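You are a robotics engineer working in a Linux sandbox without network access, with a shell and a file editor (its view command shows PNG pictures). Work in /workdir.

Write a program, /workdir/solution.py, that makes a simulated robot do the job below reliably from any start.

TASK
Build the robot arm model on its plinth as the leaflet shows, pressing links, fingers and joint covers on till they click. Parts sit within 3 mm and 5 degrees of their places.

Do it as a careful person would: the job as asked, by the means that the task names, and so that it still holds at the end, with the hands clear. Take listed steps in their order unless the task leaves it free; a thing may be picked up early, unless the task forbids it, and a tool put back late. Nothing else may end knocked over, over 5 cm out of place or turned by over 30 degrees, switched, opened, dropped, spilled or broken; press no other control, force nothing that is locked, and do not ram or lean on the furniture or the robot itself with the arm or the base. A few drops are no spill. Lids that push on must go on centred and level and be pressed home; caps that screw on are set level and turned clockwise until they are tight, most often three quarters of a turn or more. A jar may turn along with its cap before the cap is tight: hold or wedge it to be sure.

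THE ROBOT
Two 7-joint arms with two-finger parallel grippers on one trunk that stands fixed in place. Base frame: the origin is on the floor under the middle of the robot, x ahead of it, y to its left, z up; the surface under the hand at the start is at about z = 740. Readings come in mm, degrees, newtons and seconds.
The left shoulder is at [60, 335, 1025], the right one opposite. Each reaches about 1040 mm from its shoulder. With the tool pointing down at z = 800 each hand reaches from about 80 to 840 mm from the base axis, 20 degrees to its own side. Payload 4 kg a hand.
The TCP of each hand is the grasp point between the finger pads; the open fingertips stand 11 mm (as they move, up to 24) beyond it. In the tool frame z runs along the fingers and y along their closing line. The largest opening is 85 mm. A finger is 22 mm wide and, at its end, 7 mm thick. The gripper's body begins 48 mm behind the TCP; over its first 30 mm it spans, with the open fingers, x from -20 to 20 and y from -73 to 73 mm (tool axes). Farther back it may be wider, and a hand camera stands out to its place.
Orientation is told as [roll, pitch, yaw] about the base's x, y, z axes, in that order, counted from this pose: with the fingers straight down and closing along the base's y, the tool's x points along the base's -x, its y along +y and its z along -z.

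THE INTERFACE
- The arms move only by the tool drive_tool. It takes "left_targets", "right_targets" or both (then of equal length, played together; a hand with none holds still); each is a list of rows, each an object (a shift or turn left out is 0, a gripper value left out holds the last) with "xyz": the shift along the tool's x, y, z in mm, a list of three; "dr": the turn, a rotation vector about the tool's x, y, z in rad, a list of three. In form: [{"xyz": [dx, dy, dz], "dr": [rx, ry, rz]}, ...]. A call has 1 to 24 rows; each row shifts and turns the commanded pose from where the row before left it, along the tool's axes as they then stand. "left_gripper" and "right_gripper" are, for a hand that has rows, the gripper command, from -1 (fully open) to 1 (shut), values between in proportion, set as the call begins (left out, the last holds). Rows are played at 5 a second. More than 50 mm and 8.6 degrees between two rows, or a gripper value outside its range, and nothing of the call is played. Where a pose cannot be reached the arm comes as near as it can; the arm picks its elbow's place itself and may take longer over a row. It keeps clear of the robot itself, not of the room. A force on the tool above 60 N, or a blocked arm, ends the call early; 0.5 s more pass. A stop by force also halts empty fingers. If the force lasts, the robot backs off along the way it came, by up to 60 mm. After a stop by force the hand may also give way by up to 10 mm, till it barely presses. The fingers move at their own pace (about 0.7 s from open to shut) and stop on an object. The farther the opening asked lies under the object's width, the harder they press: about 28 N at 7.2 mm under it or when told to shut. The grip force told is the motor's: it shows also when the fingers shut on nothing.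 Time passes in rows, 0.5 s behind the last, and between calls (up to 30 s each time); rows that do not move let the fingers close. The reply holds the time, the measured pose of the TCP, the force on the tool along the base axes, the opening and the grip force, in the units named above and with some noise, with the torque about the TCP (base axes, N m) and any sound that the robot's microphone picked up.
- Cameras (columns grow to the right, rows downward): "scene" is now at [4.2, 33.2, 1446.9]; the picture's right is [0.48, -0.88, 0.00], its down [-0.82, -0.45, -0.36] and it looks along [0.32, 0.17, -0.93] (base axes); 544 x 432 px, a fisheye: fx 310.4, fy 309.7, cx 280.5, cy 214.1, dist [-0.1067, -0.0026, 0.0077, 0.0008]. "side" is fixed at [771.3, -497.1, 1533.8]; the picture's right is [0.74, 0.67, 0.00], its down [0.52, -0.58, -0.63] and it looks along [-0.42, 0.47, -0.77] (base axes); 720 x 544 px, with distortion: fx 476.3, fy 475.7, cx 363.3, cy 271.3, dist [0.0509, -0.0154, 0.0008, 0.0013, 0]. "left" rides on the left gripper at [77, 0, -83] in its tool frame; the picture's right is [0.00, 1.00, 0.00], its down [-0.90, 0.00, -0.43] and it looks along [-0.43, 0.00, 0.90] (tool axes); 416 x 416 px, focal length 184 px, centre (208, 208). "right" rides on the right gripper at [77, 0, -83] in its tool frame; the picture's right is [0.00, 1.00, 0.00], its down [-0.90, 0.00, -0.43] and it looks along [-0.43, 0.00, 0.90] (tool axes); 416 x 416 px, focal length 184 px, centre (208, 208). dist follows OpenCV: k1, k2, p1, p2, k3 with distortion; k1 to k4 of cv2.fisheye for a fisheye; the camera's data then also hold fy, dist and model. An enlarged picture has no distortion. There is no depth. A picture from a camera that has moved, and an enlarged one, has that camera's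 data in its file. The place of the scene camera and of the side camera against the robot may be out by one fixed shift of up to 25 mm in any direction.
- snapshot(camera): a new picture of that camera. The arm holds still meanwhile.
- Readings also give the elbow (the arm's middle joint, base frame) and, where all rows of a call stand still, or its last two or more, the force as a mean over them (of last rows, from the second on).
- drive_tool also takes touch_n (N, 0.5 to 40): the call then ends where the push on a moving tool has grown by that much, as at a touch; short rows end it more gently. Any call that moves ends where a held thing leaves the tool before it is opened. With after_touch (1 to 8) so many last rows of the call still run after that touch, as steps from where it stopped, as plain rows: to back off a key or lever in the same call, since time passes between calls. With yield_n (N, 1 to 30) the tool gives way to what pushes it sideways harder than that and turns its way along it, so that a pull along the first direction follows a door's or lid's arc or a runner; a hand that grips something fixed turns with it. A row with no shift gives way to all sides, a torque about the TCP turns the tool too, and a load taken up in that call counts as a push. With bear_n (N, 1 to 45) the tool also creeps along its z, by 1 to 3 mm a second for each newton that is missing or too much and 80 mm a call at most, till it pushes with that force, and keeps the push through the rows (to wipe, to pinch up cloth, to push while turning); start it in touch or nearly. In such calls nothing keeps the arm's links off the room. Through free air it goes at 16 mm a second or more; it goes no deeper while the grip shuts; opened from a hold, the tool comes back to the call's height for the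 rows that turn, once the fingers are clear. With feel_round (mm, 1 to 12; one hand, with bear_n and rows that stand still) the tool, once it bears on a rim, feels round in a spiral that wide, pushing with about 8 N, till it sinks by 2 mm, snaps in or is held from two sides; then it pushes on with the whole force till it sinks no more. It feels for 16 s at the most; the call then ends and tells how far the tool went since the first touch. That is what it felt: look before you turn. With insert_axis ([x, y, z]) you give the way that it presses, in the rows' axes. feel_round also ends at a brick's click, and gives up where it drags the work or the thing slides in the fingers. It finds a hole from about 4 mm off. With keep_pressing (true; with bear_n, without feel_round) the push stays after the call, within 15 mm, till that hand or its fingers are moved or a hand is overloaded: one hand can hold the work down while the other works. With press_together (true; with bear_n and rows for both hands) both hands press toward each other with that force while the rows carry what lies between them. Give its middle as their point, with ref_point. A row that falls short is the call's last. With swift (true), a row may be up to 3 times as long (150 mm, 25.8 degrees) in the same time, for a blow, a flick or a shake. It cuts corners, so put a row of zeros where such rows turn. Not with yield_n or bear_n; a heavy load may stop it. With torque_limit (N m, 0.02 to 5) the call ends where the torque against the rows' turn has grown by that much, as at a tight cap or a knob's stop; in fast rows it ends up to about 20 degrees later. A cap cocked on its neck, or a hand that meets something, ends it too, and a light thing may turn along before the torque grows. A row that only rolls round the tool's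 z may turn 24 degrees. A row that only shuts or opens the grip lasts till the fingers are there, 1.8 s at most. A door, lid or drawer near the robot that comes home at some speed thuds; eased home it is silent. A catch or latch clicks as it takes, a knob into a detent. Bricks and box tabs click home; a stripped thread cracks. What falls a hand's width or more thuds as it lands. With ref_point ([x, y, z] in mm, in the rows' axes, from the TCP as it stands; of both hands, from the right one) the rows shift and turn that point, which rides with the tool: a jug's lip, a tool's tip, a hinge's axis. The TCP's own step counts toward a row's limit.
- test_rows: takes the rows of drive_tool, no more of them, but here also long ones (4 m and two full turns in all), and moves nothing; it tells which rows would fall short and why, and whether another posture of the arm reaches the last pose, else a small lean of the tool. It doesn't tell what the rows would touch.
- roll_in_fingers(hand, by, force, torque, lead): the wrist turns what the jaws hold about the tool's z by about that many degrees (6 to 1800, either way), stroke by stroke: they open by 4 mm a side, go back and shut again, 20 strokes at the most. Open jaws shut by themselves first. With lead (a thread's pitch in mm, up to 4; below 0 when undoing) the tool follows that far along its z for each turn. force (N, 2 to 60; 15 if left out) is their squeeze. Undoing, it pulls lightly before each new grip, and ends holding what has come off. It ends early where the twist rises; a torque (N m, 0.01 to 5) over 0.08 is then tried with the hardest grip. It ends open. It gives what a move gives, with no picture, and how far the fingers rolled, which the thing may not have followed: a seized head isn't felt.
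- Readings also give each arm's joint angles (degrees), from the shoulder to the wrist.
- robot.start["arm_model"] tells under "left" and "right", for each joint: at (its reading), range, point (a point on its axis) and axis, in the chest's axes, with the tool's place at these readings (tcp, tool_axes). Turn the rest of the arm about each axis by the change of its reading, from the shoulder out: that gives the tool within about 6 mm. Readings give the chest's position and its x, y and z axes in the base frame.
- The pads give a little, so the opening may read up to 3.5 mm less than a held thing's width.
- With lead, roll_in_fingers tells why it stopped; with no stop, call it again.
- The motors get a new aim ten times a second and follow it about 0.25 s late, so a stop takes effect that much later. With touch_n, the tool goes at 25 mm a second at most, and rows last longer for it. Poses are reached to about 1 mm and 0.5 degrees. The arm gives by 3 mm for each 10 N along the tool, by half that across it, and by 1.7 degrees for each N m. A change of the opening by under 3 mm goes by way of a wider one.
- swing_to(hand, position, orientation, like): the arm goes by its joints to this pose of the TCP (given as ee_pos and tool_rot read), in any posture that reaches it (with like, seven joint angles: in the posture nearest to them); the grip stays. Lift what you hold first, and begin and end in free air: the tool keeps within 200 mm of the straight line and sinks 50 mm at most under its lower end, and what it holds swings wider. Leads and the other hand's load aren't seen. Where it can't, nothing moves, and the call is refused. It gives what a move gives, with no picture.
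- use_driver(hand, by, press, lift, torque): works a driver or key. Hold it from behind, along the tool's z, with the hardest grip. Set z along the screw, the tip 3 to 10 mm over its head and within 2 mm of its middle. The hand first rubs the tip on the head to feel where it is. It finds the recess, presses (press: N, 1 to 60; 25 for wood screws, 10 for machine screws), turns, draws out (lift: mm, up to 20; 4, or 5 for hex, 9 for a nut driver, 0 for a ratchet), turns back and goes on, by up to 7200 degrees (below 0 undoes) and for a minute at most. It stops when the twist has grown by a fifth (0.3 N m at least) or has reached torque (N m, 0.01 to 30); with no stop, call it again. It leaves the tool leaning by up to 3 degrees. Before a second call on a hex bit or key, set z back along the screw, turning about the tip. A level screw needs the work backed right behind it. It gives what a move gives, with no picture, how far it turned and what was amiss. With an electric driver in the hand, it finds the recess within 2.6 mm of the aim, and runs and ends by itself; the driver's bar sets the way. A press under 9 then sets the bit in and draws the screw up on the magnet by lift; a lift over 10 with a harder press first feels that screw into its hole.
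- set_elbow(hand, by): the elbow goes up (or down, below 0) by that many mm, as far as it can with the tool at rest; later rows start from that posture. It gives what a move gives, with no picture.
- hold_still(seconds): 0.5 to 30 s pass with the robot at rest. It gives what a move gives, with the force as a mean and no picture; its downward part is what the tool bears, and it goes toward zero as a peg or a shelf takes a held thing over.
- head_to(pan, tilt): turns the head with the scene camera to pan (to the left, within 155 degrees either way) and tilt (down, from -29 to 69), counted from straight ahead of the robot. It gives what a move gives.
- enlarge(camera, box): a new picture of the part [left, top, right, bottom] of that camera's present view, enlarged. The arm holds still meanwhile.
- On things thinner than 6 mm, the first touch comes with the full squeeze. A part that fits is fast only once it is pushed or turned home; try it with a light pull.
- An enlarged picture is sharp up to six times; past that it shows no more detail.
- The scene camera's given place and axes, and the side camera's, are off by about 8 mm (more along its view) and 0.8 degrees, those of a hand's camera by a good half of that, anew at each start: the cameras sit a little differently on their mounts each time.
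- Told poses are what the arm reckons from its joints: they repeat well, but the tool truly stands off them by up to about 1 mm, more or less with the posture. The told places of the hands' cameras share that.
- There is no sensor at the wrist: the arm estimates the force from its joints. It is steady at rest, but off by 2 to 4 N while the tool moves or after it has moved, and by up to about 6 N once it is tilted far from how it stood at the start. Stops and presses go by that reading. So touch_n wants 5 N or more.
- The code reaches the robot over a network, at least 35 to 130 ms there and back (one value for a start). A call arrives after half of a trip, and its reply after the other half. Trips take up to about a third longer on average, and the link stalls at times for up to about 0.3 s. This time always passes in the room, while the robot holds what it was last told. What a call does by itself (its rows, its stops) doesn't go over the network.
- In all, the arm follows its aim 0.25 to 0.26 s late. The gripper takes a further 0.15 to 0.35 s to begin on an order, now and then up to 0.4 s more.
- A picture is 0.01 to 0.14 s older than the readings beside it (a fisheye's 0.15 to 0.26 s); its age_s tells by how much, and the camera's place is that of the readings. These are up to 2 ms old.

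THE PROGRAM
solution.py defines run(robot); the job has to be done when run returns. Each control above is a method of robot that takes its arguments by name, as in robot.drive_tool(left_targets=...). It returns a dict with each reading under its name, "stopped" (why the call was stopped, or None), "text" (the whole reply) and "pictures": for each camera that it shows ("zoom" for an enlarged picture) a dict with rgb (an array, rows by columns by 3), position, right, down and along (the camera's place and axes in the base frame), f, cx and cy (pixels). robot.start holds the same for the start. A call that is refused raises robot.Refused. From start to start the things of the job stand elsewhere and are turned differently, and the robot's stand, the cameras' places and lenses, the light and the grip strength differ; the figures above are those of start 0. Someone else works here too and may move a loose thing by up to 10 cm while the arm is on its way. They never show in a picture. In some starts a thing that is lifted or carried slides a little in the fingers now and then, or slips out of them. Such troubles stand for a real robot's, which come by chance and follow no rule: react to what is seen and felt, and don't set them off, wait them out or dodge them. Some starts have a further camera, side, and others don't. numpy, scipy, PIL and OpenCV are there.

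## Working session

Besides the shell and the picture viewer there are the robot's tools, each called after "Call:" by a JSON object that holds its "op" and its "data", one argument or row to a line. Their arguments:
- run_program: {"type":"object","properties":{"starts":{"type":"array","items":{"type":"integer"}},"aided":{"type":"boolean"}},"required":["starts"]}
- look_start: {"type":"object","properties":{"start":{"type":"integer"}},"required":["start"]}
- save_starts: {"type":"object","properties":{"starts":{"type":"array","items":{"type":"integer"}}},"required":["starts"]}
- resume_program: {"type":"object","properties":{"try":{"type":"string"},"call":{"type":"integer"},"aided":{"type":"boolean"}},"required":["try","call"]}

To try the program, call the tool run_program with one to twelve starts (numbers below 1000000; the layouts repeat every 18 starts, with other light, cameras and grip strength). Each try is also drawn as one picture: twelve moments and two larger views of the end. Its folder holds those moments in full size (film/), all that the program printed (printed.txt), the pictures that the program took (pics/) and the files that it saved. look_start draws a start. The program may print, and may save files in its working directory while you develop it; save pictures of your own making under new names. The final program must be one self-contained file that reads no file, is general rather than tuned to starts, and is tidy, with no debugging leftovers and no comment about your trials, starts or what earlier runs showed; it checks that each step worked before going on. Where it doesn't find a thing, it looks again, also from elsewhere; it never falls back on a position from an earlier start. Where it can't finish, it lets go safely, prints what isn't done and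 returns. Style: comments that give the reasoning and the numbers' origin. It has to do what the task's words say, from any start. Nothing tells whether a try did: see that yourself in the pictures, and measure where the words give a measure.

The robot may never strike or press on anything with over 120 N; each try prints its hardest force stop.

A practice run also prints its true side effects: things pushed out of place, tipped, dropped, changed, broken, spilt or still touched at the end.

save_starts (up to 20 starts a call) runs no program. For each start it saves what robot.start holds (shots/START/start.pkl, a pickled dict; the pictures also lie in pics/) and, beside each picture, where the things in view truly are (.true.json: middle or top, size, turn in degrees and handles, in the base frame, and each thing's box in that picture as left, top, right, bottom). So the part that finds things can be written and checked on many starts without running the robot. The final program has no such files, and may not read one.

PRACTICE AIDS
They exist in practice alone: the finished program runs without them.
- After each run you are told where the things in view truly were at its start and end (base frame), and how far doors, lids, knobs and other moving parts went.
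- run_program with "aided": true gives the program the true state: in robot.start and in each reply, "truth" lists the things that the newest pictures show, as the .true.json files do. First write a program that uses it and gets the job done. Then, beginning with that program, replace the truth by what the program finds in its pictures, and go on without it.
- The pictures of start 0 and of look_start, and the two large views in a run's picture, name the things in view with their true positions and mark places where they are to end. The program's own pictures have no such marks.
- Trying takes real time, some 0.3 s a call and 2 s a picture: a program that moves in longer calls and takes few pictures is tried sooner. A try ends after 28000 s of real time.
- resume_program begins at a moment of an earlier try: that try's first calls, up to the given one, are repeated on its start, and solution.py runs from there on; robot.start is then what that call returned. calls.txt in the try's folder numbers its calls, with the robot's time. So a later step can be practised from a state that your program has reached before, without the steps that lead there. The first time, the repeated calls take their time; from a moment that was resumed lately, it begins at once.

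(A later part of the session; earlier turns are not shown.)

```bash
cd /workdir; ls; wc -l src/*.py; cat src/j_build.py
```

```text
__pycache__
devlib.py
fall.py
final.sh
kin.py
lib.py
mk.sh
mont.py
pics
rect.py
replay.py
runs
shots
solution.py
src
start0
tmp
   109 src/a_head.py
   298 src/b_parts.py
   189 src/c_vision.py
    80 src/d_kin.py
    60 src/dbg.py
   131 src/e_arm.py
   261 src/f_room.py
   227 src/g_find.py
   163 src/g_gfallen.py
   302 src/h_look.py
   218 src/i_move.py
   402 src/j_build.py
  2440 total


# --------------------------------------------------------------------------------------
# Building
#
# The pegs stand level and the plinth is light: a push on a peg would tip it over. So the model
# is set sideways to the robot, the left hand presses each part on, and the right hand backs the
# joint from behind with its shut fingers.
# --------------------------------------------------------------------------------------

def brace_pose(step):
    """The helper's pose in the plinth's frame: pointing 20 degrees down, which keeps its wrist
    high, with the upper edge of the fingertips on the joint's axis."""
    back = step.backing.seat
    x, y, _ = apply(inv(back), step.seat[:3, 3])
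    return back @ shift(x, y, 0) @ turn(Z, 90) @ turn(Y, -20) @ shift(-11, 0, -tip_length(0))


def look_poses(step):
    """The presser's two poses (plinth's frame) from which the held part does not hide its seat."""
    if step.host is None:       # the label shows only from well back
        away, aside = 30 * Z - 160 * Y, 85 * X
    else:       # far enough to pass the pegs, and aside by more than the fingers hide
        away = (12 * Z if step.hold.lean else 0) - (55 if step.kind is LARGE else 42) * Y
        aside = (40 + 0.65 * step.hold.width) * (X if abs(np.sin(np.radians(step.hold.side))) > 0.7 else Z)
    return [shift(away + side * aside) @ step.seat @ step.hold.G for side in (1, -1)]


def swept_gap(way, points):
    """The least level distance from the points to the plinth at any of these poses."""
    outside = np.abs([apply(inv(T), points)[:, :2] for T in way]) - FOOTPRINT
    return np.linalg.norm(np.maximum(outside, 0), axis=2).min(initial=np.inf)


class Builder(Handler):
    """Does the job."""

    def __init__(self, robot):
        super().__init__(robot)
        self.presser, self.helper = self.arms
        self.oriented = False

    def workable(self, T):
        """Whether both arms reach all their poses, clear of all else, with the plinth at T."""
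        room = self.room
        spaces = [Space(room, arm, but=room.things(), parked=True) for arm in self.arms]
        for step in STEPS:
            seated = T @ step.seat @ step.hold.G
            q = spaces[0].reach(seated, step.hold.width, 12)
            if q is None:
                return False
            for look in look_poses(step):
                k = self.presser.chain.refine(T @ look, q)
                if k is None or not self.presser.chain.within(k, 0.4) or spaces[0].gap(k, step.hold.width) < 12:
                    return False
            if step.backing and spaces[1].reach(T @ brace_pose(step), 0, 12) is None:
                return False
        return True

    def way_to(self, T):
        """The plinth's poses from where it stands to T, at most 12 mm and 6 degrees apart."""
        start = levelled(self.room.plinth.T, self.room.level)
        move, yaw = T[:3, 3] - start[:3, 3], heading(inv(start) @ T)
        n = int(max(np.linalg.norm(move) / 12, abs(yaw) / 6)) + 1
        return [shift(move * k / n) @ start @ turn(Z, yaw * k / n) for k in range(n + 1)]

    def in_the_way(self, way):
        """The loose parts within 15 mm of the plinth's way."""
        return [thing for thing in self.room.loose if swept_gap(way, thing.points()[::4]) < 15]

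    def choose_site(self):
        """A pose for the plinth with its label to the left hand, about midway between the arms."""
        room, sites = self.room, []
        fixed = room.fixed[room.fixed[:, 2] < room.level + 50]
        least = min(15, swept_gap([room.plinth.T], fixed) - 2)
        if abs(heading(room.plinth.T)) > 170 and least > 10 and self.workable(room.plinth.T):
            return levelled(room.plinth.T, room.level)
        for x, y, yaw in itertools.product(range(440, 660, 20), range(-150, 200, 20), (180, 172, 188)):
            T = shift(x, y, room.level) @ turn(Z, yaw)
            way = self.way_to(T)
            on_table = min(map(room.inside, apply(T, PLINTH.corners[::8]))) > 30
            if on_table and swept_gap(way, fixed) > least:
                # Level hands have the most room about 510 mm ahead; each part in the way costs a carry.
                cost = np.hypot(x - 510, 0.6 * (y + 10)) + 4 * abs(yaw - 180) + 50 * len(self.in_the_way(way))
                sites.append((cost, T))
        for _, T in sorted(sites, key=lambda site: site[0]):
            if self.workable(T):
                return T
        raise Trouble("there is no room to build the model")

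    def reserve(self, way):
        """Keeps the plinth's way free, and the room for the finished model at its end."""
        self.room.reserved = [*(Thing(step.kind, way[-1] @ step.seat) for step in STEPS),
                              *(Thing(PLINTH, T) for T in way[::-2])]

    def handy_places(self, thing):
        """Poses in which the presser could pick the part up even beside the finished model."""
        step = next(step for step in STEPS if step.kind is thing.kind)
        space = Space(self.room, self.presser, but=[thing], more=self.room.reserved, parked=True)
        for T in self.free_places(thing):
            if any(self.can_grip(space, spun, step.hold, 16) for spun in self.spins(thing.kind, T)):
                yield T

    @staticmethod
    def spins(kind, T):
        """A round cover may be taken as turned any way."""
        if kind not in COVERS:
            return [T]
        return [shift(T[:3, 3]) @ turn(Z, yaw) for yaw in (0, 30, -30, 60, -60, 90, -90, 120, -120, 150, -150, 180)]

    def slide_plinth(self, way):
        """Takes the plinth as far along the way as one grip allows. It is heavy for a grip at its
        edge, so it is kept 3 mm over the table."""
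        room, options = self.room, []
        for hold, arm in itertools.product(carrying_holds(PLINTH), self.arms):
            space = Space(room, arm, but=[room.plinth], parked=True)
            q, reached = self.grip_posture(space, way[0], hold, 8), 0
            while q is not None and reached < len(way):
                q = arm.chain.refine(way[reached] @ hold.G, q)
                if q is None or not arm.chain.within(q, 0.9) or space.gap(q, hold.opening) < 8:
                    break
                reached += 1
            options.append((reached, arm, hold))
        reached, arm, hold = max(options, key=lambda option: option[0])
        log('SLIDE', arm.name, hold.side, hold.lean, reached, len(way))  #DEV
        if reached < 2:
            raise Trouble("no hand can move the plinth")
        if not self.take(arm, room.plinth, hold, lift=3):
            raise Trouble("the plinth is not where it was")
        grips = [T @ inv(arm.load.T) for T in way[1:reached]]
        arm.go(*(shift(0, 0, 3) @ grip for grip in grips))
        self.set_down(arm, grips[-1])

    def set_up_plinth(self):
        """Clears the plinth's way and slides it to the site, within the 12 mm that workable leaves."""
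        room, site = self.room, self.choose_site()
        log('SITE', site[:3, 3], heading(site))  #DEV
        for _ in range(20):
            distance, angle = apart(room.plinth.T, site)
            if distance < 8 and angle < 3:
                return self.reserve([room.plinth.T])
            way = self.way_to(site)
            self.reserve(way)
            if not (blocking := self.in_the_way(way)):
                self.slide_plinth(way)
            elif not any(self.carry(thing, self.handy_places) for thing in blocking):
                break
        raise Trouble("the plinth does not get to where it can be worked on")

    def shut_in(self, thing):
        """Whether the model, as it will stand when the part is needed, keeps the hands off it."""
        room = self.room
        last = max(k for k, step in enumerate(STEPS) if step.kind is thing.kind)
        holds = [hold for hold in carrying_holds(thing.kind) if abs(hold.lean) <= 20 and hold.width > 17]

        def open_with(model):
            spaces = [Space(room, arm, but=room.loose, more=model, parked=True) for arm in self.arms]
            return any(self.can_grip(space, thing.T, hold, 10) for hold in holds for space in spaces)

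        return not open_with(room.reserved[:last]) and open_with([])

    def clear_site(self):
        """Moves away the parts that the model would shut in."""
        for _ in STEPS:
            if not any(self.carry(thing, self.handy_places) for thing in self.room.loose if self.shut_in(thing)):
                return

    def pick_up(self, step):
        """Takes the step's part with the presser; first has it laid handier if that is needed."""
        room = self.room
        for _ in range(8):
            things = sorted((thing for thing in room.loose if thing.kind is step.kind), key=lambda t: -t.T[1, 3])
            if not things:
                raise Lost(f"the {step.name} is not to be seen")
            for thing in filter(room.lies_flat, things):
                space = Space(room, self.presser, but=[thing], parked=True)
                T = next((T for T in self.spins(thing.kind, thing.T) if self.can_grip(space, T, step.hold, 7)), None)
                if T is not None:
                    thing.T = T
                    if self.take(self.presser, thing, step.hold):
                        return
                    break
            else:
                neighbours = [other for other in room.loose if other not in things
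                              and cdist(other.points()[::4], things[0].points()[::4]).min() < 45]
                if not (any(self.carry(thing, self.handy_places) for thing in things + neighbours)
                        or any(map(self.shove, things))):
                    break
        raise Trouble(f"the {step.name} cannot be picked up")

    def brace(self, step):
        """Sets the helper's shut fingertips 1 mm behind the joint; the post rocks that far."""
        if not step.backing:
            return
        arm, goal = self.helper, self.room.plinth.T @ brace_pose(step)
        back = self.room.plinth.T[:3, 1]
        if arm.opening() > 3:
            arm.grip(0)
        if apart(arm.now(), goal)[0] > 40:
            self.come_near(arm, goal, 30 * back)
        arm.settle(shift(5 * back) @ goal, within=0.7, step=10)
        arm.go(shift(-4 * back) @ arm.aim, rest=1, step=2)

    def unbrace(self, step):
        if step.backing:
            self.helper.go(shift(25 * self.room.plinth.T[:3, 1]) @ self.helper.aim, step=10)

    def measure(self, step, order):
        """Looks at the seat from both sides, and at the held part."""
        room, arm, views, seen = self.room, self.presser, [], False
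        for look in look_poses(step)[::order]:
            arm.go(room.plinth.T @ look, rest=1, step=25)
            self.check_load(arm)
            seen = self.find_load(arm) or seen
            views.append(self.model_view(arm))
            if len(room.built) > 1:
                views.append(self.model_view(arm, apply(room.plinth.T @ step.seat, box((-28, 28), (-28, 28), (0,)))))
        if not seen:
            raise Trouble(f"the {step.name} cannot be made out in the fingers")
        if not self.find_model(views):
            raise Trouble("the model is not where it was")

    def press(self, step, seated):
        """Pushes the tool toward the pose at which the part is home, in short steps.

        Returns "click", or "firm" if it came to a stop there in silence, or else None.
        """
        room, arm = self.room, self.presser
        way = room.plinth.T[:3, :3] @ step.way
        before = shift(-way * (step.depth + 3)) @ seated
        arm.go(shift(-way * 15) @ before, step=25)
        arm.settle(before, step=8)
        start, idle = arm.aim, arm.force()
        self.rig.heard = ""
        # The arm gives 3 mm for 10 N, so a step of 1.5 mm adds 5 N at most.
        for depth in [step.depth / 2 + 3, *np.arange(step.depth + 2, step.depth + 16, 1.5)]:
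            stop = arm.move(shift(way * depth) @ start, step=2, rest=2)
            push, short = (idle - arm.force()) @ way, (seated[:3, 3] - arm.now()[:3, 3]) @ way
            log('PRESS', round(depth - step.depth - 3, 1), 'short', round(short, 1), 'push', round(push, 1), self.rig.heard.split(), 'side', apply(inv(seated), arm.now()[:3, 3]))  #DEV
            # A click takes 1 to 6 N. More than that short of the seat means a miss, and so does a
            # tool that gets past the seat: then the part slides in the fingers.
            if stop or "snap" in self.rig.heard or short < -3.5 or push > (15 if short < 3.5 and step.host else 8):
                break
        if "snap" in self.rig.heard or (abs(short) < 3.5 and push > 8):
            arm.move(shift(way * min(depth, step.depth + 3)) @ start, step=2)
            return "click" if "snap" in self.rig.heard else "firm"
        arm.move(start, step=3, touch_n=12)
        return None

    def draw_back(self, step):
        """The presser leaves the part while the joint is still backed, then goes where it sees it."""
        arm = self.presser
        arm.go(arm.aim @ shift(0, 0, -20), step=8)
        self.unbrace(step)
        arm.go(arm.aim @ shift(0, 0, -50), step=20, rest=1)

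    def seen_home(self, step):
        """Whether the presser's camera shows the part at its seat: its own colour over its face,
        or for a grey cover, not the colour of the link that it hides."""
        thing = self.room.placed(step)
        view = self.model_view(self.presser, thing.corners())
        plate, scale = step.kind.solid[0], view.scale(thing.middle())
        face = view.mask([apply(thing.T, plate[plate[:, 2] == step.kind.thick])])
        face = cv2.erode(face, disc(4 * scale)) > view.mask(view.hidden, 2)
        if step.kind in COVERS:
            shown = 1 - colour_mask(view, step.host.kind.colour, scale)
        else:
            shown = colour_mask(view, step.kind.colour, scale)
        log('HOME', step.name, round(float(shown[face].mean()), 2))  #DEV
        show('home', [view], [thing])  #DEV
        return shown[face].sum() >= 0.8 * face.sum()

    def push_home(self, step):
        """Presses with the shut fingertips on a part that is on its peg but has not clicked."""
        kind, arm = step.kind, self.presser
        front = kind.thick + sum(length for x, y, _, length in kind.pegs if (x, y) == (0, 0))
        tips = Hold(kind, (0, 0), step.hold.side, step.hold.lean, width=2, lift=front)
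        arm.grip(0)
        self.brace(step)
        felt = self.press(step, self.room.plinth.T @ step.seat @ tips.G)
        self.draw_back(step)
        return felt

    def build(self, step):
        """One step of the leaflet: up to four presses, each after a new look, and then the proof."""
        room, arm = self.room, self.presser
        self.pick_up(step)
        seated = room.plinth.T @ step.seat @ step.hold.G
        self.come_near(arm, seated, (room.plinth.T @ look_poses(step)[0] - seated)[:3, 3])
        for order in (1, -1, 1, -1):
            self.measure(step, order)
            self.brace(step)
            felt = self.press(step, room.plinth.T @ step.seat @ inv(arm.load.T))
            if felt or arm.opening() < EMPTY:
                break
            self.unbrace(step)
        else:
            raise Trouble(f"the {step.name} does not go home")
        arm.grip(step.hold.width + 9)
        arm.load, room.lost_at = None, arm.now()[:3, 3]
        room.built.append(step)
        self.draw_back(step)
        # A click is word enough if the model cannot be made out.
        found = self.find_model([self.model_view(arm)])
        if not (self.seen_home(step) if found else felt == "click"):
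            room.built.remove(step)
            raise Trouble(f"the {step.name} is not in its place")
        if not found:
            raise Trouble("the model is not where it was")
        # The post only stands in its hole; every other part has to click.
        if step.host and felt != "click" and self.push_home(step) != "click":
            print(f"The {step.name} is pressed on, but no click was heard.")

    def inspect(self):
        """Looks at the whole model from its front. A part that has come off is to be built in again."""
        room, arm = self.room, self.presser
        space, middle = Space(room, arm), np.mean([thing.middle() for thing in room.model()[1:]], 0)
        # Aimed 60 mm high, so that the fingers, which are at the picture's top, hide nothing.
        poses = (self.camera_pose(arm, middle + 60 * Z, 230, heading(room.plinth.T) + 90 + aside, lean)
                 for aside in (0, 20, -20) for lean in (70, 55))
        self.travel(arm, next((T for T in poses if space.reach(T, 85, 20) is not None), arm.aim))
        arm.go(arm.aim, opening=85)
        if not self.find_model([self.model_view(arm)]):
            raise Trouble("the model cannot be made out")
        gone = [step for step in room.built if step.kind in (FINGER, *COVERS) and not self.seen_home(step)]
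        if gone:
            room.built, room.lost_at = [step for step in room.built if step not in gone], middle
            raise Trouble(f"the {gone[0].name} is no longer on the model")

    def work(self):
        """Does what is left of the job."""
        room = self.room
        if self.oriented:
            self.recover()
            self.find_plinth(self.views_all_over())
        else:
            self.get_bearings()
            self.oriented = True
        self.tidy()
        if not room.built:
            self.set_up_plinth()
            self.clear_site()
        for step in room.to_do():
            log('STEP', step.name)  #DEV
            self.build(step)
        self.inspect()
        self.park(*self.arms)

    def recover(self):
        """After trouble: draws the hands back, and lays down what they still hold."""
        room = self.room
        for arm in self.arms:
            arm.aim = arm.now()
            if arm.load and arm.opening() < EMPTY:
                arm.load, room.lost_at = None, arm.aim[:3, 3]
            elif arm.load and arm.load.kind is PLINTH:
                arm.grip(arm.hold.opening)
                arm.load = None
            space, back = Space(room, arm), arm.aim @ shift(0, 0, -60)
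            q = arm.chain.refine(back, arm.joints())
            if arm.aim[2, 3] < room.level + 230 and q is not None and (
                    space.gap(q, arm.opening()) > min(space.gap(arm.joints(), arm.opening()) - 3, 10)):
                arm.move(back, touch_n=15)
        for arm in filter(lambda arm: arm.load, self.arms):
            thing = Thing(arm.load.kind, arm.now() @ arm.load.T)
            picks = [(0, Space(room, arm, parked=True), arm.hold, arm.joints())]
            plan = self.plan_laying(thing, picks, self.handy_places) or self.plan_laying(thing, picks, self.free_places)
            if not plan:
                raise Trouble(f"there is no place to lay the {thing.kind.name} down")
            self.park(arm.other())
            self.put(arm, plan[2])

    def give_up(self):
        """Lets go of whatever is held, on the table, and takes the hands away."""
            self.recover()
        for arm in filter(lambda arm: arm.load, self.arms):     # no place was found: straight down
            arm.move(shift(0, 0, self.room.level - arm.aim[2, 3]) @ arm.aim, touch_n=TOUCH)
            arm.grip(arm.hold.opening)
            arm.load = None
            arm.move(arm.aim @ shift(0, 0, -60), touch_n=15)
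        for arm in self.arms:
                self.park(arm)


PATIENCE = 18       # troubles at any one step; far more than chance brings, so it is a dead end


def run(robot):
    builder = Builder(robot)
    troubles = collections.Counter()        # by the number of steps that were done
    while max(troubles.values(), default=0) < PATIENCE:
        try:
            builder.work()
            print("The model is built.")
            return
        except Exception as trouble:        # a refused call or a fit that broke down, too: look again
            troubles[len(builder.room.built)] += getattr(trouble, "weight", 3)
            print(f"Starting anew after {len(builder.room.built)} parts: {trouble}")
    builder.give_up()
    print("Not done:", ", ".join(step.name for step in builder.room.to_do()) or "the last check")
```

```bash
cd /workdir; cat src/a_head.py src/e_arm.py src/i_move.py
```

```text
"""Builds the robot arm model on its plinth, in the leaflet's order.

1. The head camera maps the table and the hand cameras map what stands tall on it. They are then
   calibrated on the plinth's label: they sit some 5 mm off, and a peg has under 1 mm of play.
2. The plinth is slid in between the arms, with its label toward the left hand.
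3. The left hand takes each part, measures it in the fingers together with its seat, and presses it
   on till it clicks, while the right hand backs the joint. A picture then has to show it in place.
4. The finished model is looked over, and both hands are parked.

A step that fails raises Trouble. The hands then draw back, the table is looked over anew, a fallen
part is found and laid flat, and the work goes on from there.

Lengths are in mm, angles in degrees and forces in N; poses are in the base frame unless told otherwise.
"""

import collections
import contextlib
import functools
import itertools

import cv2
import numpy as np
from scipy.cluster.hierarchy import fcluster, linkage
from scipy.sparse.csgraph import dijkstra
from scipy.spatial import ConvexHull, cKDTree
from scipy.spatial.distance import cdist
from scipy.spatial.transform import Rotation

X, Y, Z = np.eye(3)
TOOL_DOWN = np.diag([-1.0, 1.0, -1.0])      # the tool's axes at roll = pitch = yaw = 0


class Trouble(Exception):
    """A step did not work; the caller looks again and tries anew."""

    weight = 1      # how much of the program's patience it uses up


class Lost(Trouble):
    """Something is not to be seen anywhere. More of the same search is seldom any use."""

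    weight = 6


# --------------------------------------------------------------------------------------
# Poses: 4 x 4 matrices in mm
# --------------------------------------------------------------------------------------

def pose(R=np.eye(3), p=(0, 0, 0)):
    T = np.eye(4)
    T[:3, :3], T[:3, 3] = R, p
    return T


def shift(*p):
    return pose(p=np.ravel(p))


def turn(axis, degrees):
    return pose(cv2.Rodrigues(np.asarray(axis, float) * np.radians(degrees))[0])


def inv(T):
    return pose(T[:3, :3].T, -T[:3, :3].T @ T[:3, 3])


def apply(T, points):
    return np.asarray(points, float) @ T[:3, :3].T + T[:3, 3]


def rotvec(T):
    return Rotation.from_matrix(T[:3, :3]).as_rotvec()


def from_six(d):
    """The pose made of a shift (mm) and a rotation vector (rad)."""
    return pose(cv2.Rodrigues(np.array(d[3:], float))[0], d[:3])


def to_six(T):
    return np.r_[T[:3, 3], rotvec(T)]


def apart(A, B):
    """Distance (mm) and angle (degrees) between two poses."""
    d = to_six(inv(A) @ B)
    return np.linalg.norm(d[:3]), np.degrees(np.linalg.norm(d[3:]))


def unit(v):
    return v / np.linalg.norm(v, axis=-1, keepdims=True)


def slant(v):
    """A unit vector's angle from straight up, in degrees."""
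    return np.degrees(np.arccos(np.clip(v[2], -1, 1)))


def heading(T):
    return np.degrees(np.arctan2(T[1, 0], T[0, 0]))


def levelled(T, z):
    """The same place and heading, flat at that height."""
    return shift(T[0, 3], T[1, 3], z) @ turn(Z, heading(T))


def tool_pose(position, rpy):
    return pose(Rotation.from_euler("xyz", rpy, degrees=True).as_matrix() @ TOOL_DOWN, position)


# --------------------------------------------------------------------------------------
# Moving an arm and using its camera
# --------------------------------------------------------------------------------------

class Arm:
    """An arm with its gripper and its camera."""

    def __init__(self, rig, name):
        self.rig, self.name = rig, name
        start = rig.robot.start
        self.chain = Chain(start["arm_model"][name],
                           pose(np.array(start["chest axes"]).T, start["chest position"]))
        self.aim = self.now()           # the commanded pose, which the rows count from
        self.lens = View(start["pictures"][name])
        self.mount = inv(self.now()) @ self.lens.told
        self.mount_error = np.eye(4)
        self.load = None                # the part it holds, as a Thing in the tool frame
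        self.hold = None                # and how it holds it

    def other(self):
        return self.rig.left if self is self.rig.right else self.rig.right

    def read(self, what):
        return np.array(self.rig.reading[f"{self.name}_{what}"], float)

    def now(self):
        return tool_pose(self.read("ee_pos"), self.read("tool_rot"))

    def joints(self):
        return self.read("joint angles")

    def force(self):
        return self.read("force")

    def opening(self):
        return float(self.read("grip_width"))

    def camera(self):
        """The camera's pose in the tool frame."""
        return self.mount @ self.mount_error

    def drive(self, rows, opening=None, **options):
        if opening is not None:
            options[f"{self.name}_gripper"] = float(1 - 2 * np.clip(opening, 0, 85) / 85)
        return self.rig.call("drive_tool", **{f"{self.name}_targets": rows}, **options)

    def move(self, *goals, step=40.0, rest=0, opening=None, **options):
        """Straight lines through the goals, then rest rows that stand still. Returns why it stopped, or None.

        A row is step mm and 8 degrees at most, and a call 24 rows: within drive_tool's limits.
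        """
        poses = [self.aim]
        for goal in goals:
            start = poses[-1]
            d = to_six(inv(start) @ goal)
            n = max(1, int(np.ceil(np.linalg.norm(d[:3]) / step)), int(np.ceil(apart(start, goal)[1] / 8)))
            poses += [start @ from_six(d * k / n) for k in range(1, n + 1)]
        poses += [poses[-1]] * rest
        rows = [to_six(inv(a) @ b) for a, b in zip(poses, poses[1:])]
        rows = [{"xyz": d[:3].tolist(), "dr": d[3:].tolist()} for d in rows]
        for k in range(0, len(rows), 24):
            reply = self.drive(rows[k:k + 24], opening, **options)
            self.aim = poses[min(k + 24, len(rows))]
            if reply["stopped"] or "out of reach" in reply["text"]:
                self.aim = self.now()
                return reply["stopped"] or "out of reach"
        return None

    def go(self, *goals, **options):
        """A move through free air, where any stop is trouble."""
        stop = self.move(*goals, **options)
        if stop:
            raise Trouble(f"{self.name} arm: {stop}")

    def settle(self, goal, within=0.35, step=40.0):
        """Goes to the goal and takes out the 1 mm and 0.5 degrees that the joints' friction leaves over."""
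        self.go(goal, rest=2, step=step)
        for _ in range(4):
            distance, angle = apart(self.now(), goal)
            if distance < within and angle < within:
                break
            # Joints that stick overshoot a full correction.
            self.go(self.aim @ from_six(0.6 * to_six(inv(self.now()) @ goal)), rest=2)

    def grip(self, opening):
        self.move(self.aim, opening=opening)

    def swing(self, q):
        """Goes to these joint angles; by rows along the same way if the robot will not swing."""
        goal = self.chain.forward(q)[0]
        rpy = Rotation.from_matrix(goal[:3, :3] @ TOOL_DOWN).as_euler("xyz", degrees=True)
        try:
            stop = self.rig.call("swing_to", hand=self.name, position=goal[:3, 3].tolist(),
                                 orientation=rpy.tolist(), like=np.asarray(q).tolist())["stopped"]
            self.aim = self.now() if stop else goal
        except self.rig.robot.Refused:
            stop = self.move(*(self.chain.forward(k)[0] for k in np.linspace(self.joints(), q, 9)[1:]))
        if stop:
            raise Trouble(f"{self.name} arm: {stop}")

    def view(self, points=None, margin=8.0):
        """A picture: the whole view, or enlarged round these points and so many mm more."""
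        if points is None:
            picture = self.rig.call("snapshot", camera=self.name)["pictures"][self.name]
        else:
            T, full = self.now() @ self.camera(), self.lens.size[0]
            pixels = np.clip(self.lens.project(points, T), 0, full)
            low, high = pixels.min(0), pixels.max(0)
            room = margin * self.lens.f / max(apply(inv(T), points)[:, 2].mean(), 50)
            half = np.clip((high - low).max() / 2 + room, full / 12, full / 2)      # six times at most
            centre = np.clip((low + high) / 2, half, full - half)
            window = np.r_[centre - half, centre + half].tolist()
            picture = self.rig.call("enlarge", camera=self.name, box=window)["pictures"]["zoom"]
        hidden = [apply(self.now(), box(*ranges)) for ranges in finger_boxes(self.opening())]
        return View(picture, self.mount_error, hidden)


class Rig:
    """The robot with its latest readings."""

    def __init__(self, robot):
        self.robot, self.reading, self.heard = robot, dict(robot.start), ""
        self.left, self.right = Arm(self, "left"), Arm(self, "right")

    def call(self, control, **arguments):
        reply = getattr(self.robot, control)(**arguments)
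        self.reading.update(reply)
        self.heard += " " + str(reply.get("heard") or "")
        return reply


# --------------------------------------------------------------------------------------
# Picking parts up and moving them about the table
# --------------------------------------------------------------------------------------

HOVER = 70.0        # mm over a grip: the camera's axis crosses the tool's 78 mm beyond the TCP
EMPTY = 5.0         # the thinnest grip is 11 mm, and the pads give 3.5 mm
TILTS = (0, 25, 45, 60, 70, 76, 82, 90, 135, 180)       # ways to set a part down, the best first
SHOVE = 60.0        # about what the open hand needs more than the shut fingers
TOUCH = 9           # N; the force reading is off by up to 6 N while the tool moves
LIFT = 45.0         # clears the highest lying part, the post with its 31 mm


class Handler(Surveyor):
    """Moves parts about the table."""

    def grip_posture(self, space, T, hold, least):
        """The joint angles for coming down on a part at T with that gap to all else, or None."""
        grip = T @ hold.G
        q = space.reach(grip, hold.opening, least, at_table=True)
        above = None if q is None else space.chain.refine(shift(HOVER * hold.back(T)) @ grip, q)
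        if above is None or above[5] < 15 or not space.chain.within(above, 0.7):
            return None
        return q if space.gap(above, hold.opening) >= least else None

    def can_grip(self, *arguments):
        return self.grip_posture(*arguments) is not None

    def come_near(self, arm, goal, away):
        """Goes to a pose that is shifted away from the goal, in the posture that leads to it."""
        start, q = shift(away) @ goal, arm.chain.solve(goal)
        self.travel(arm, start, None if q is None else arm.chain.refine(start, q))

    def take(self, arm, thing, hold, lift=LIFT):
        """Picks a part up, after a last look if it lies flat. False if it lay elsewhere: plan anew."""
        room, name, back = self.room, thing.kind.name, hold.back(thing.T)
        self.park(arm.other())
        arm.grip(hold.opening)
        self.come_near(arm, thing.T @ hold.G, HOVER * back)
        if room.lies_flat(thing) and self.look_at(arm, thing) > 14:     # more than the plan has room for
            return False
        grip = thing.T @ hold.G
        if Space(room, arm, but=[thing]).reach(grip, hold.opening, 0.9, at_table=True) is None:
            return False
        room.forget(thing)      # if anything goes wrong from here on, it has to be found again
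        arm.settle(shift(back * (thing.kind.thick + 4 if room.lies_flat(thing) else 35)) @ grip, within=0.6)
        if arm.move(grip, touch_n=TOUCH, rest=1) and apart(arm.now(), grip)[0] > 2.5:
            raise Trouble(f"the fingers met something on the way down to the {name}")
        arm.grip(0)
        if not max(hold.width - 8, EMPTY) < arm.opening() < hold.width + 4:     # the pads give 3.5 mm
            arm.grip(hold.opening)
            raise Trouble(f"the fingers missed the {name}")
        arm.load, arm.hold = Thing(thing.kind, inv(arm.now()) @ thing.T), hold
        arm.load.T[1, 3] = inv(hold.G)[1, 3]        # the jaws centre it
        arm.go(shift(back * lift / max(back[2], 0.7)) @ arm.aim, step=15)
        self.check_load(arm)
        return True

    def check_load(self, arm):
        if arm.opening() < EMPTY:
            raise Trouble(f"the {arm.load.kind.name} slipped out of the fingers")

    def put(self, arm, T):
        """Lays the held part down at T."""
        grip = T @ inv(arm.load.T)
        self.come_near(arm, grip, LIFT * Z)
        self.check_load(arm)
        self.set_down(arm, grip)

    def set_down(self, arm, grip):
        """Lowers the held part till it touches, lets go, and looks how it has come to lie."""
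        room = self.room
        arm.move(grip, touch_n=TOUCH, rest=1)
        self.check_load(arm)
        thing = Thing(arm.load.kind, arm.now() @ arm.load.T)
        arm.grip(arm.hold.opening)
        arm.load, room.lost_at = None, thing.middle()
        arm.go(shift(HOVER * arm.hold.back(thing.T)) @ arm.aim, step=10 if thing.tilt() > 8 else 20)
        if thing.tilt() > 8:
            self.examine(thing.middle(), thing.kind.colour)
        else:
            thing.T = levelled(thing.T, room.level)
            room.add(thing)
            self.look_at(arm, thing)

    def plan_carry(self, thing, places):
        """An arm, a hold and a place, or None: as early a place as can be, with little turn of the wrist."""
        spaces = [Space(self.room, arm, but=[thing], parked=True) for arm in self.arms]
        for least in (10, 3):       # a roomy grip if there is one, else a tight one
            for _, holds in itertools.groupby(carrying_holds(thing.kind), lambda hold: abs(hold.lean)):
                picks = [(space, hold, q) for hold in holds for space in spaces
                         if (q := self.grip_posture(space, thing.T, hold, least)) is not None]
                for T in itertools.islice(places(thing), 300) if picks else ():
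                    ways = [(np.abs(q - end).max() + 100 * hold.rank, space.arm, hold) for space, hold, q in picks
                            if (end := self.grip_posture(space, T, hold, 8)) is not None]
                    if ways:
                        return *min(ways, key=lambda way: way[0])[1:], T
        return None

    def plan_turn(self, thing, play, least):
        """An arm, a grip with that play and gap, and a pose for a part however it lies; or None."""
        picks, grips = [], pinches(thing, play)
        for arm in self.arms:
            space = Space(self.room, arm, but=[thing], parked=True)
            for grip in grips:
                if (q := self.grip_posture(space, thing.T, grip, least)) is not None:
                    # Best is an upright hand at the part's middle, with room, on its own side.
                    gap = min(space.gap(q, grip.opening, at_table=True), 10)
                    across_body = max(-arm.chain.side * thing.middle()[1], 0)
                    cost = slant(grip.back(thing.T)) / 2 + 8 * grip.rank - 2 * gap + across_body / 8
                    picks.append((cost, space, grip, q))
        return self.plan_laying(thing, picks, self.free_places)

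    def plan_laying(self, thing, picks, places):
        """Of these (cost, space, grip, posture), the one that sets the part down as nearly face up as a
        hand can lean. Let go so, it drops on its back, or it stands on edge for the next grip."""
        poses = list(itertools.islice(places(thing), 80)) if picks else []
        for tilt in TILTS:
            options = []
            for cost, space, grip, q in picks:
                lying = tipped(thing.kind, grip, tilt)
                low, lean = undersides(lying @ grip.G, grip.opening), slant(-(lying @ grip.G)[:3, 2])
                # The pads stay 1.5 mm and the rest of the hand 6 mm over the table; the part drops the rest.
                drop = max(0, 1.5 - low[:2].min(), 6 - low[2:].min())
                height = Thing(thing.kind, lying).corners()[:, 2].max()
                # A long part must not be left standing on end: it could fall any way.
                if drop < 6 and lean < STEEPEST and (height < 70 or tilt < 80):
                    cost += lean / 2 + 2 * drop + (height - low[:2].mean()) / 3
                    options.append((cost, space, grip, q, shift(0, 0, drop) @ lying))
            for _, space, grip, q, lying in sorted(options, key=lambda option: option[0])[:8]:
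                ways = ((np.abs(end - q).max(), T @ lying) for T in poses
                        if (end := self.grip_posture(space, T @ lying, grip, 10)) is not None)
                if way := min(itertools.islice(ways, 10), key=lambda way: way[0], default=None):
                    return space.arm, grip, way[1]
        return None

    def carry(self, thing, places):
        """Moves a part toward lying flat at one of places(thing). False if no hand can do that."""
        plan = self.plan_carry(thing, places) if self.room.lies_flat(thing) else None
        plan = plan or self.plan_turn(thing, 16, 2.5) or self.plan_turn(thing, 7, 1)
        if plan:
            arm, hold, T = plan
            log('CARRY', thing.kind.name, arm.name, type(hold).__name__, 'w', round(hold.width), 'lean', round(slant(-(thing.T @ hold.G)[:3, 2])), round(slant(-(T @ hold.G)[:3, 2])), 'tilt', round(thing.tilt()), round(slant(T[:3, 2])), thing.middle(), '->', apply(T, thing.kind.middle))  #DEV
            if self.take(arm, thing, hold):
                self.put(arm, T)
        return bool(plan)

    def plan_shove(self, thing):
        """An arm, a place beside the part for its shut fingertips, and a push into the open; or None."""
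        room, points, middle = self.room, thing.points(), thing.middle()
        floor, others = points[:, 2].min(), room.points(but=[thing])
        fixed = room.points(but=room.loose)
        low = cKDTree(others[np.abs(others[:, 2] - floor - 28) < 25, :2])
        fixed = cKDTree(fixed[fixed[:, 2] > floor + 3, :2])

        def room_at(push, tree):
            return tree.query((points + push)[:, :2])[0].min()

        pushes = [push for push in np.c_[circle(0, 0, SHOVE, 16), np.zeros(16)] if room.inside(middle + push) > 80
                  and room_at(push, fixed) > room_at(0, fixed) + 15
                  and all(room_at(push * share, low) > min(room_at(0, low), 5) - 1 for share in (0.2, 0.5, 1))]
        spaces = [[Space(room, arm, but=but, parked=True) for but in ([], [thing])] for arm in self.arms]
        for push in sorted(pushes, key=lambda push: -room_at(push, fixed)):
            # 17 mm: half the diagonal of the shut tips, and 4 mm of play.
            behind = middle + unit(push) * (((points - middle) @ unit(push)).min() - 17)
            for lean, side, spin in itertools.product((30, 45, 57, 0), range(0, 360, 45), range(0, 360, 90)):
                T = shift(behind) @ turn(Z, side) @ turn(Y, 180 - lean) @ turn(Z, spin) @ shift(0, 0, -tip_length(0))
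                tips = Grip(inv(thing.T) @ shift(0, 0, floor + 3 - undersides(T, 0)[:2].min()) @ T, 0, 0)
                for before, after in spaces:
                    if (q := self.grip_posture(before, thing.T, tips, 2.5)) is not None and all(
                            (end := self.grip_posture(after, shift(push * share) @ thing.T, tips, 2.5)) is not None
                            and np.abs(end - q).max() < 40 for share in (1, 0.6, 0.3)):
                        return before.arm, tips, push
        return None

    def shove(self, thing):
        """Pushes a part out of a corner where no hand can grip it. False if that cannot be done."""
        plan = self.plan_shove(thing)
        if plan:
            arm, tips, push = plan
            start, back = thing.T @ tips.G, HOVER * tips.back(thing.T)
            log('SHOVE', thing.kind.name, arm.name, thing.middle(), push, back)  #DEV
            self.park(arm.other())
            arm.grip(0)
            self.come_near(arm, start, back)
            self.room.forget(thing)
            arm.move(start, shift(push) @ start, touch_n=TOUCH)
            arm.go(shift(back) @ arm.aim, step=15)
            self.examine(thing.middle() + push, thing.kind.colour)
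            self.search()
        return bool(plan)

    def tidy(self):
        """Finds the missing parts and lays the fallen ones flat, as far as that can be done."""
        room = self.room
        for _ in range(8):
            self.search()
            if not any(self.carry(thing, self.free_places) for thing in room.loose if not room.lies_flat(thing)):
                return

    def free_places(self, thing):
        """Poses for the part, pegs up, with room all round: the near and the roomy ones first."""
        room, kind = self.room, thing.kind
        taken = cKDTree(np.vstack([room.points(but=[thing]), *(other.points() for other in room.reserved)])[:, :2])
        spots = box(range(270, 720, 25), range(-300, 400, 25), (room.level,))       # in reach of a hand
        edge = np.array([room.inside(spot) for spot in spots]) - kind.radius
        rim, found = hull(kind.points[:, :2]), []
        rim = np.vstack([np.linspace(a, b, 1 + int(np.linalg.norm(b - a) / 8))
                         for a, b in zip(rim, np.roll(rim, -1, 0))] + [kind.middle[:2]])
        for yaw in [0] if kind in COVERS and room.lies_flat(thing) else range(-135, 181, 45):
            T = turn(Z, heading(thing.T) + yaw) @ shift(-kind.middle * (1, 1, 0))
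            gap = np.minimum(edge, taken.query(spots[:, None, :2] + rim @ T[:2, :2].T + T[:2, 3])[0].min(1))
            # An open finger needs 18 mm beside a part; more than 50 mm, or 110 from the edge, gains nothing.
            cost = (np.linalg.norm(spots - thing.middle(), axis=1) + abs(yaw) / 2
                    - 5 * np.minimum(gap, 50) - 2 * np.minimum(edge, 110))
            found += [(c, shift(spot) @ T) for c, spot in zip(cost[gap > 18], spots[gap > 18])]
        return [T for _, T in sorted(found, key=lambda pair: pair[0])]
```

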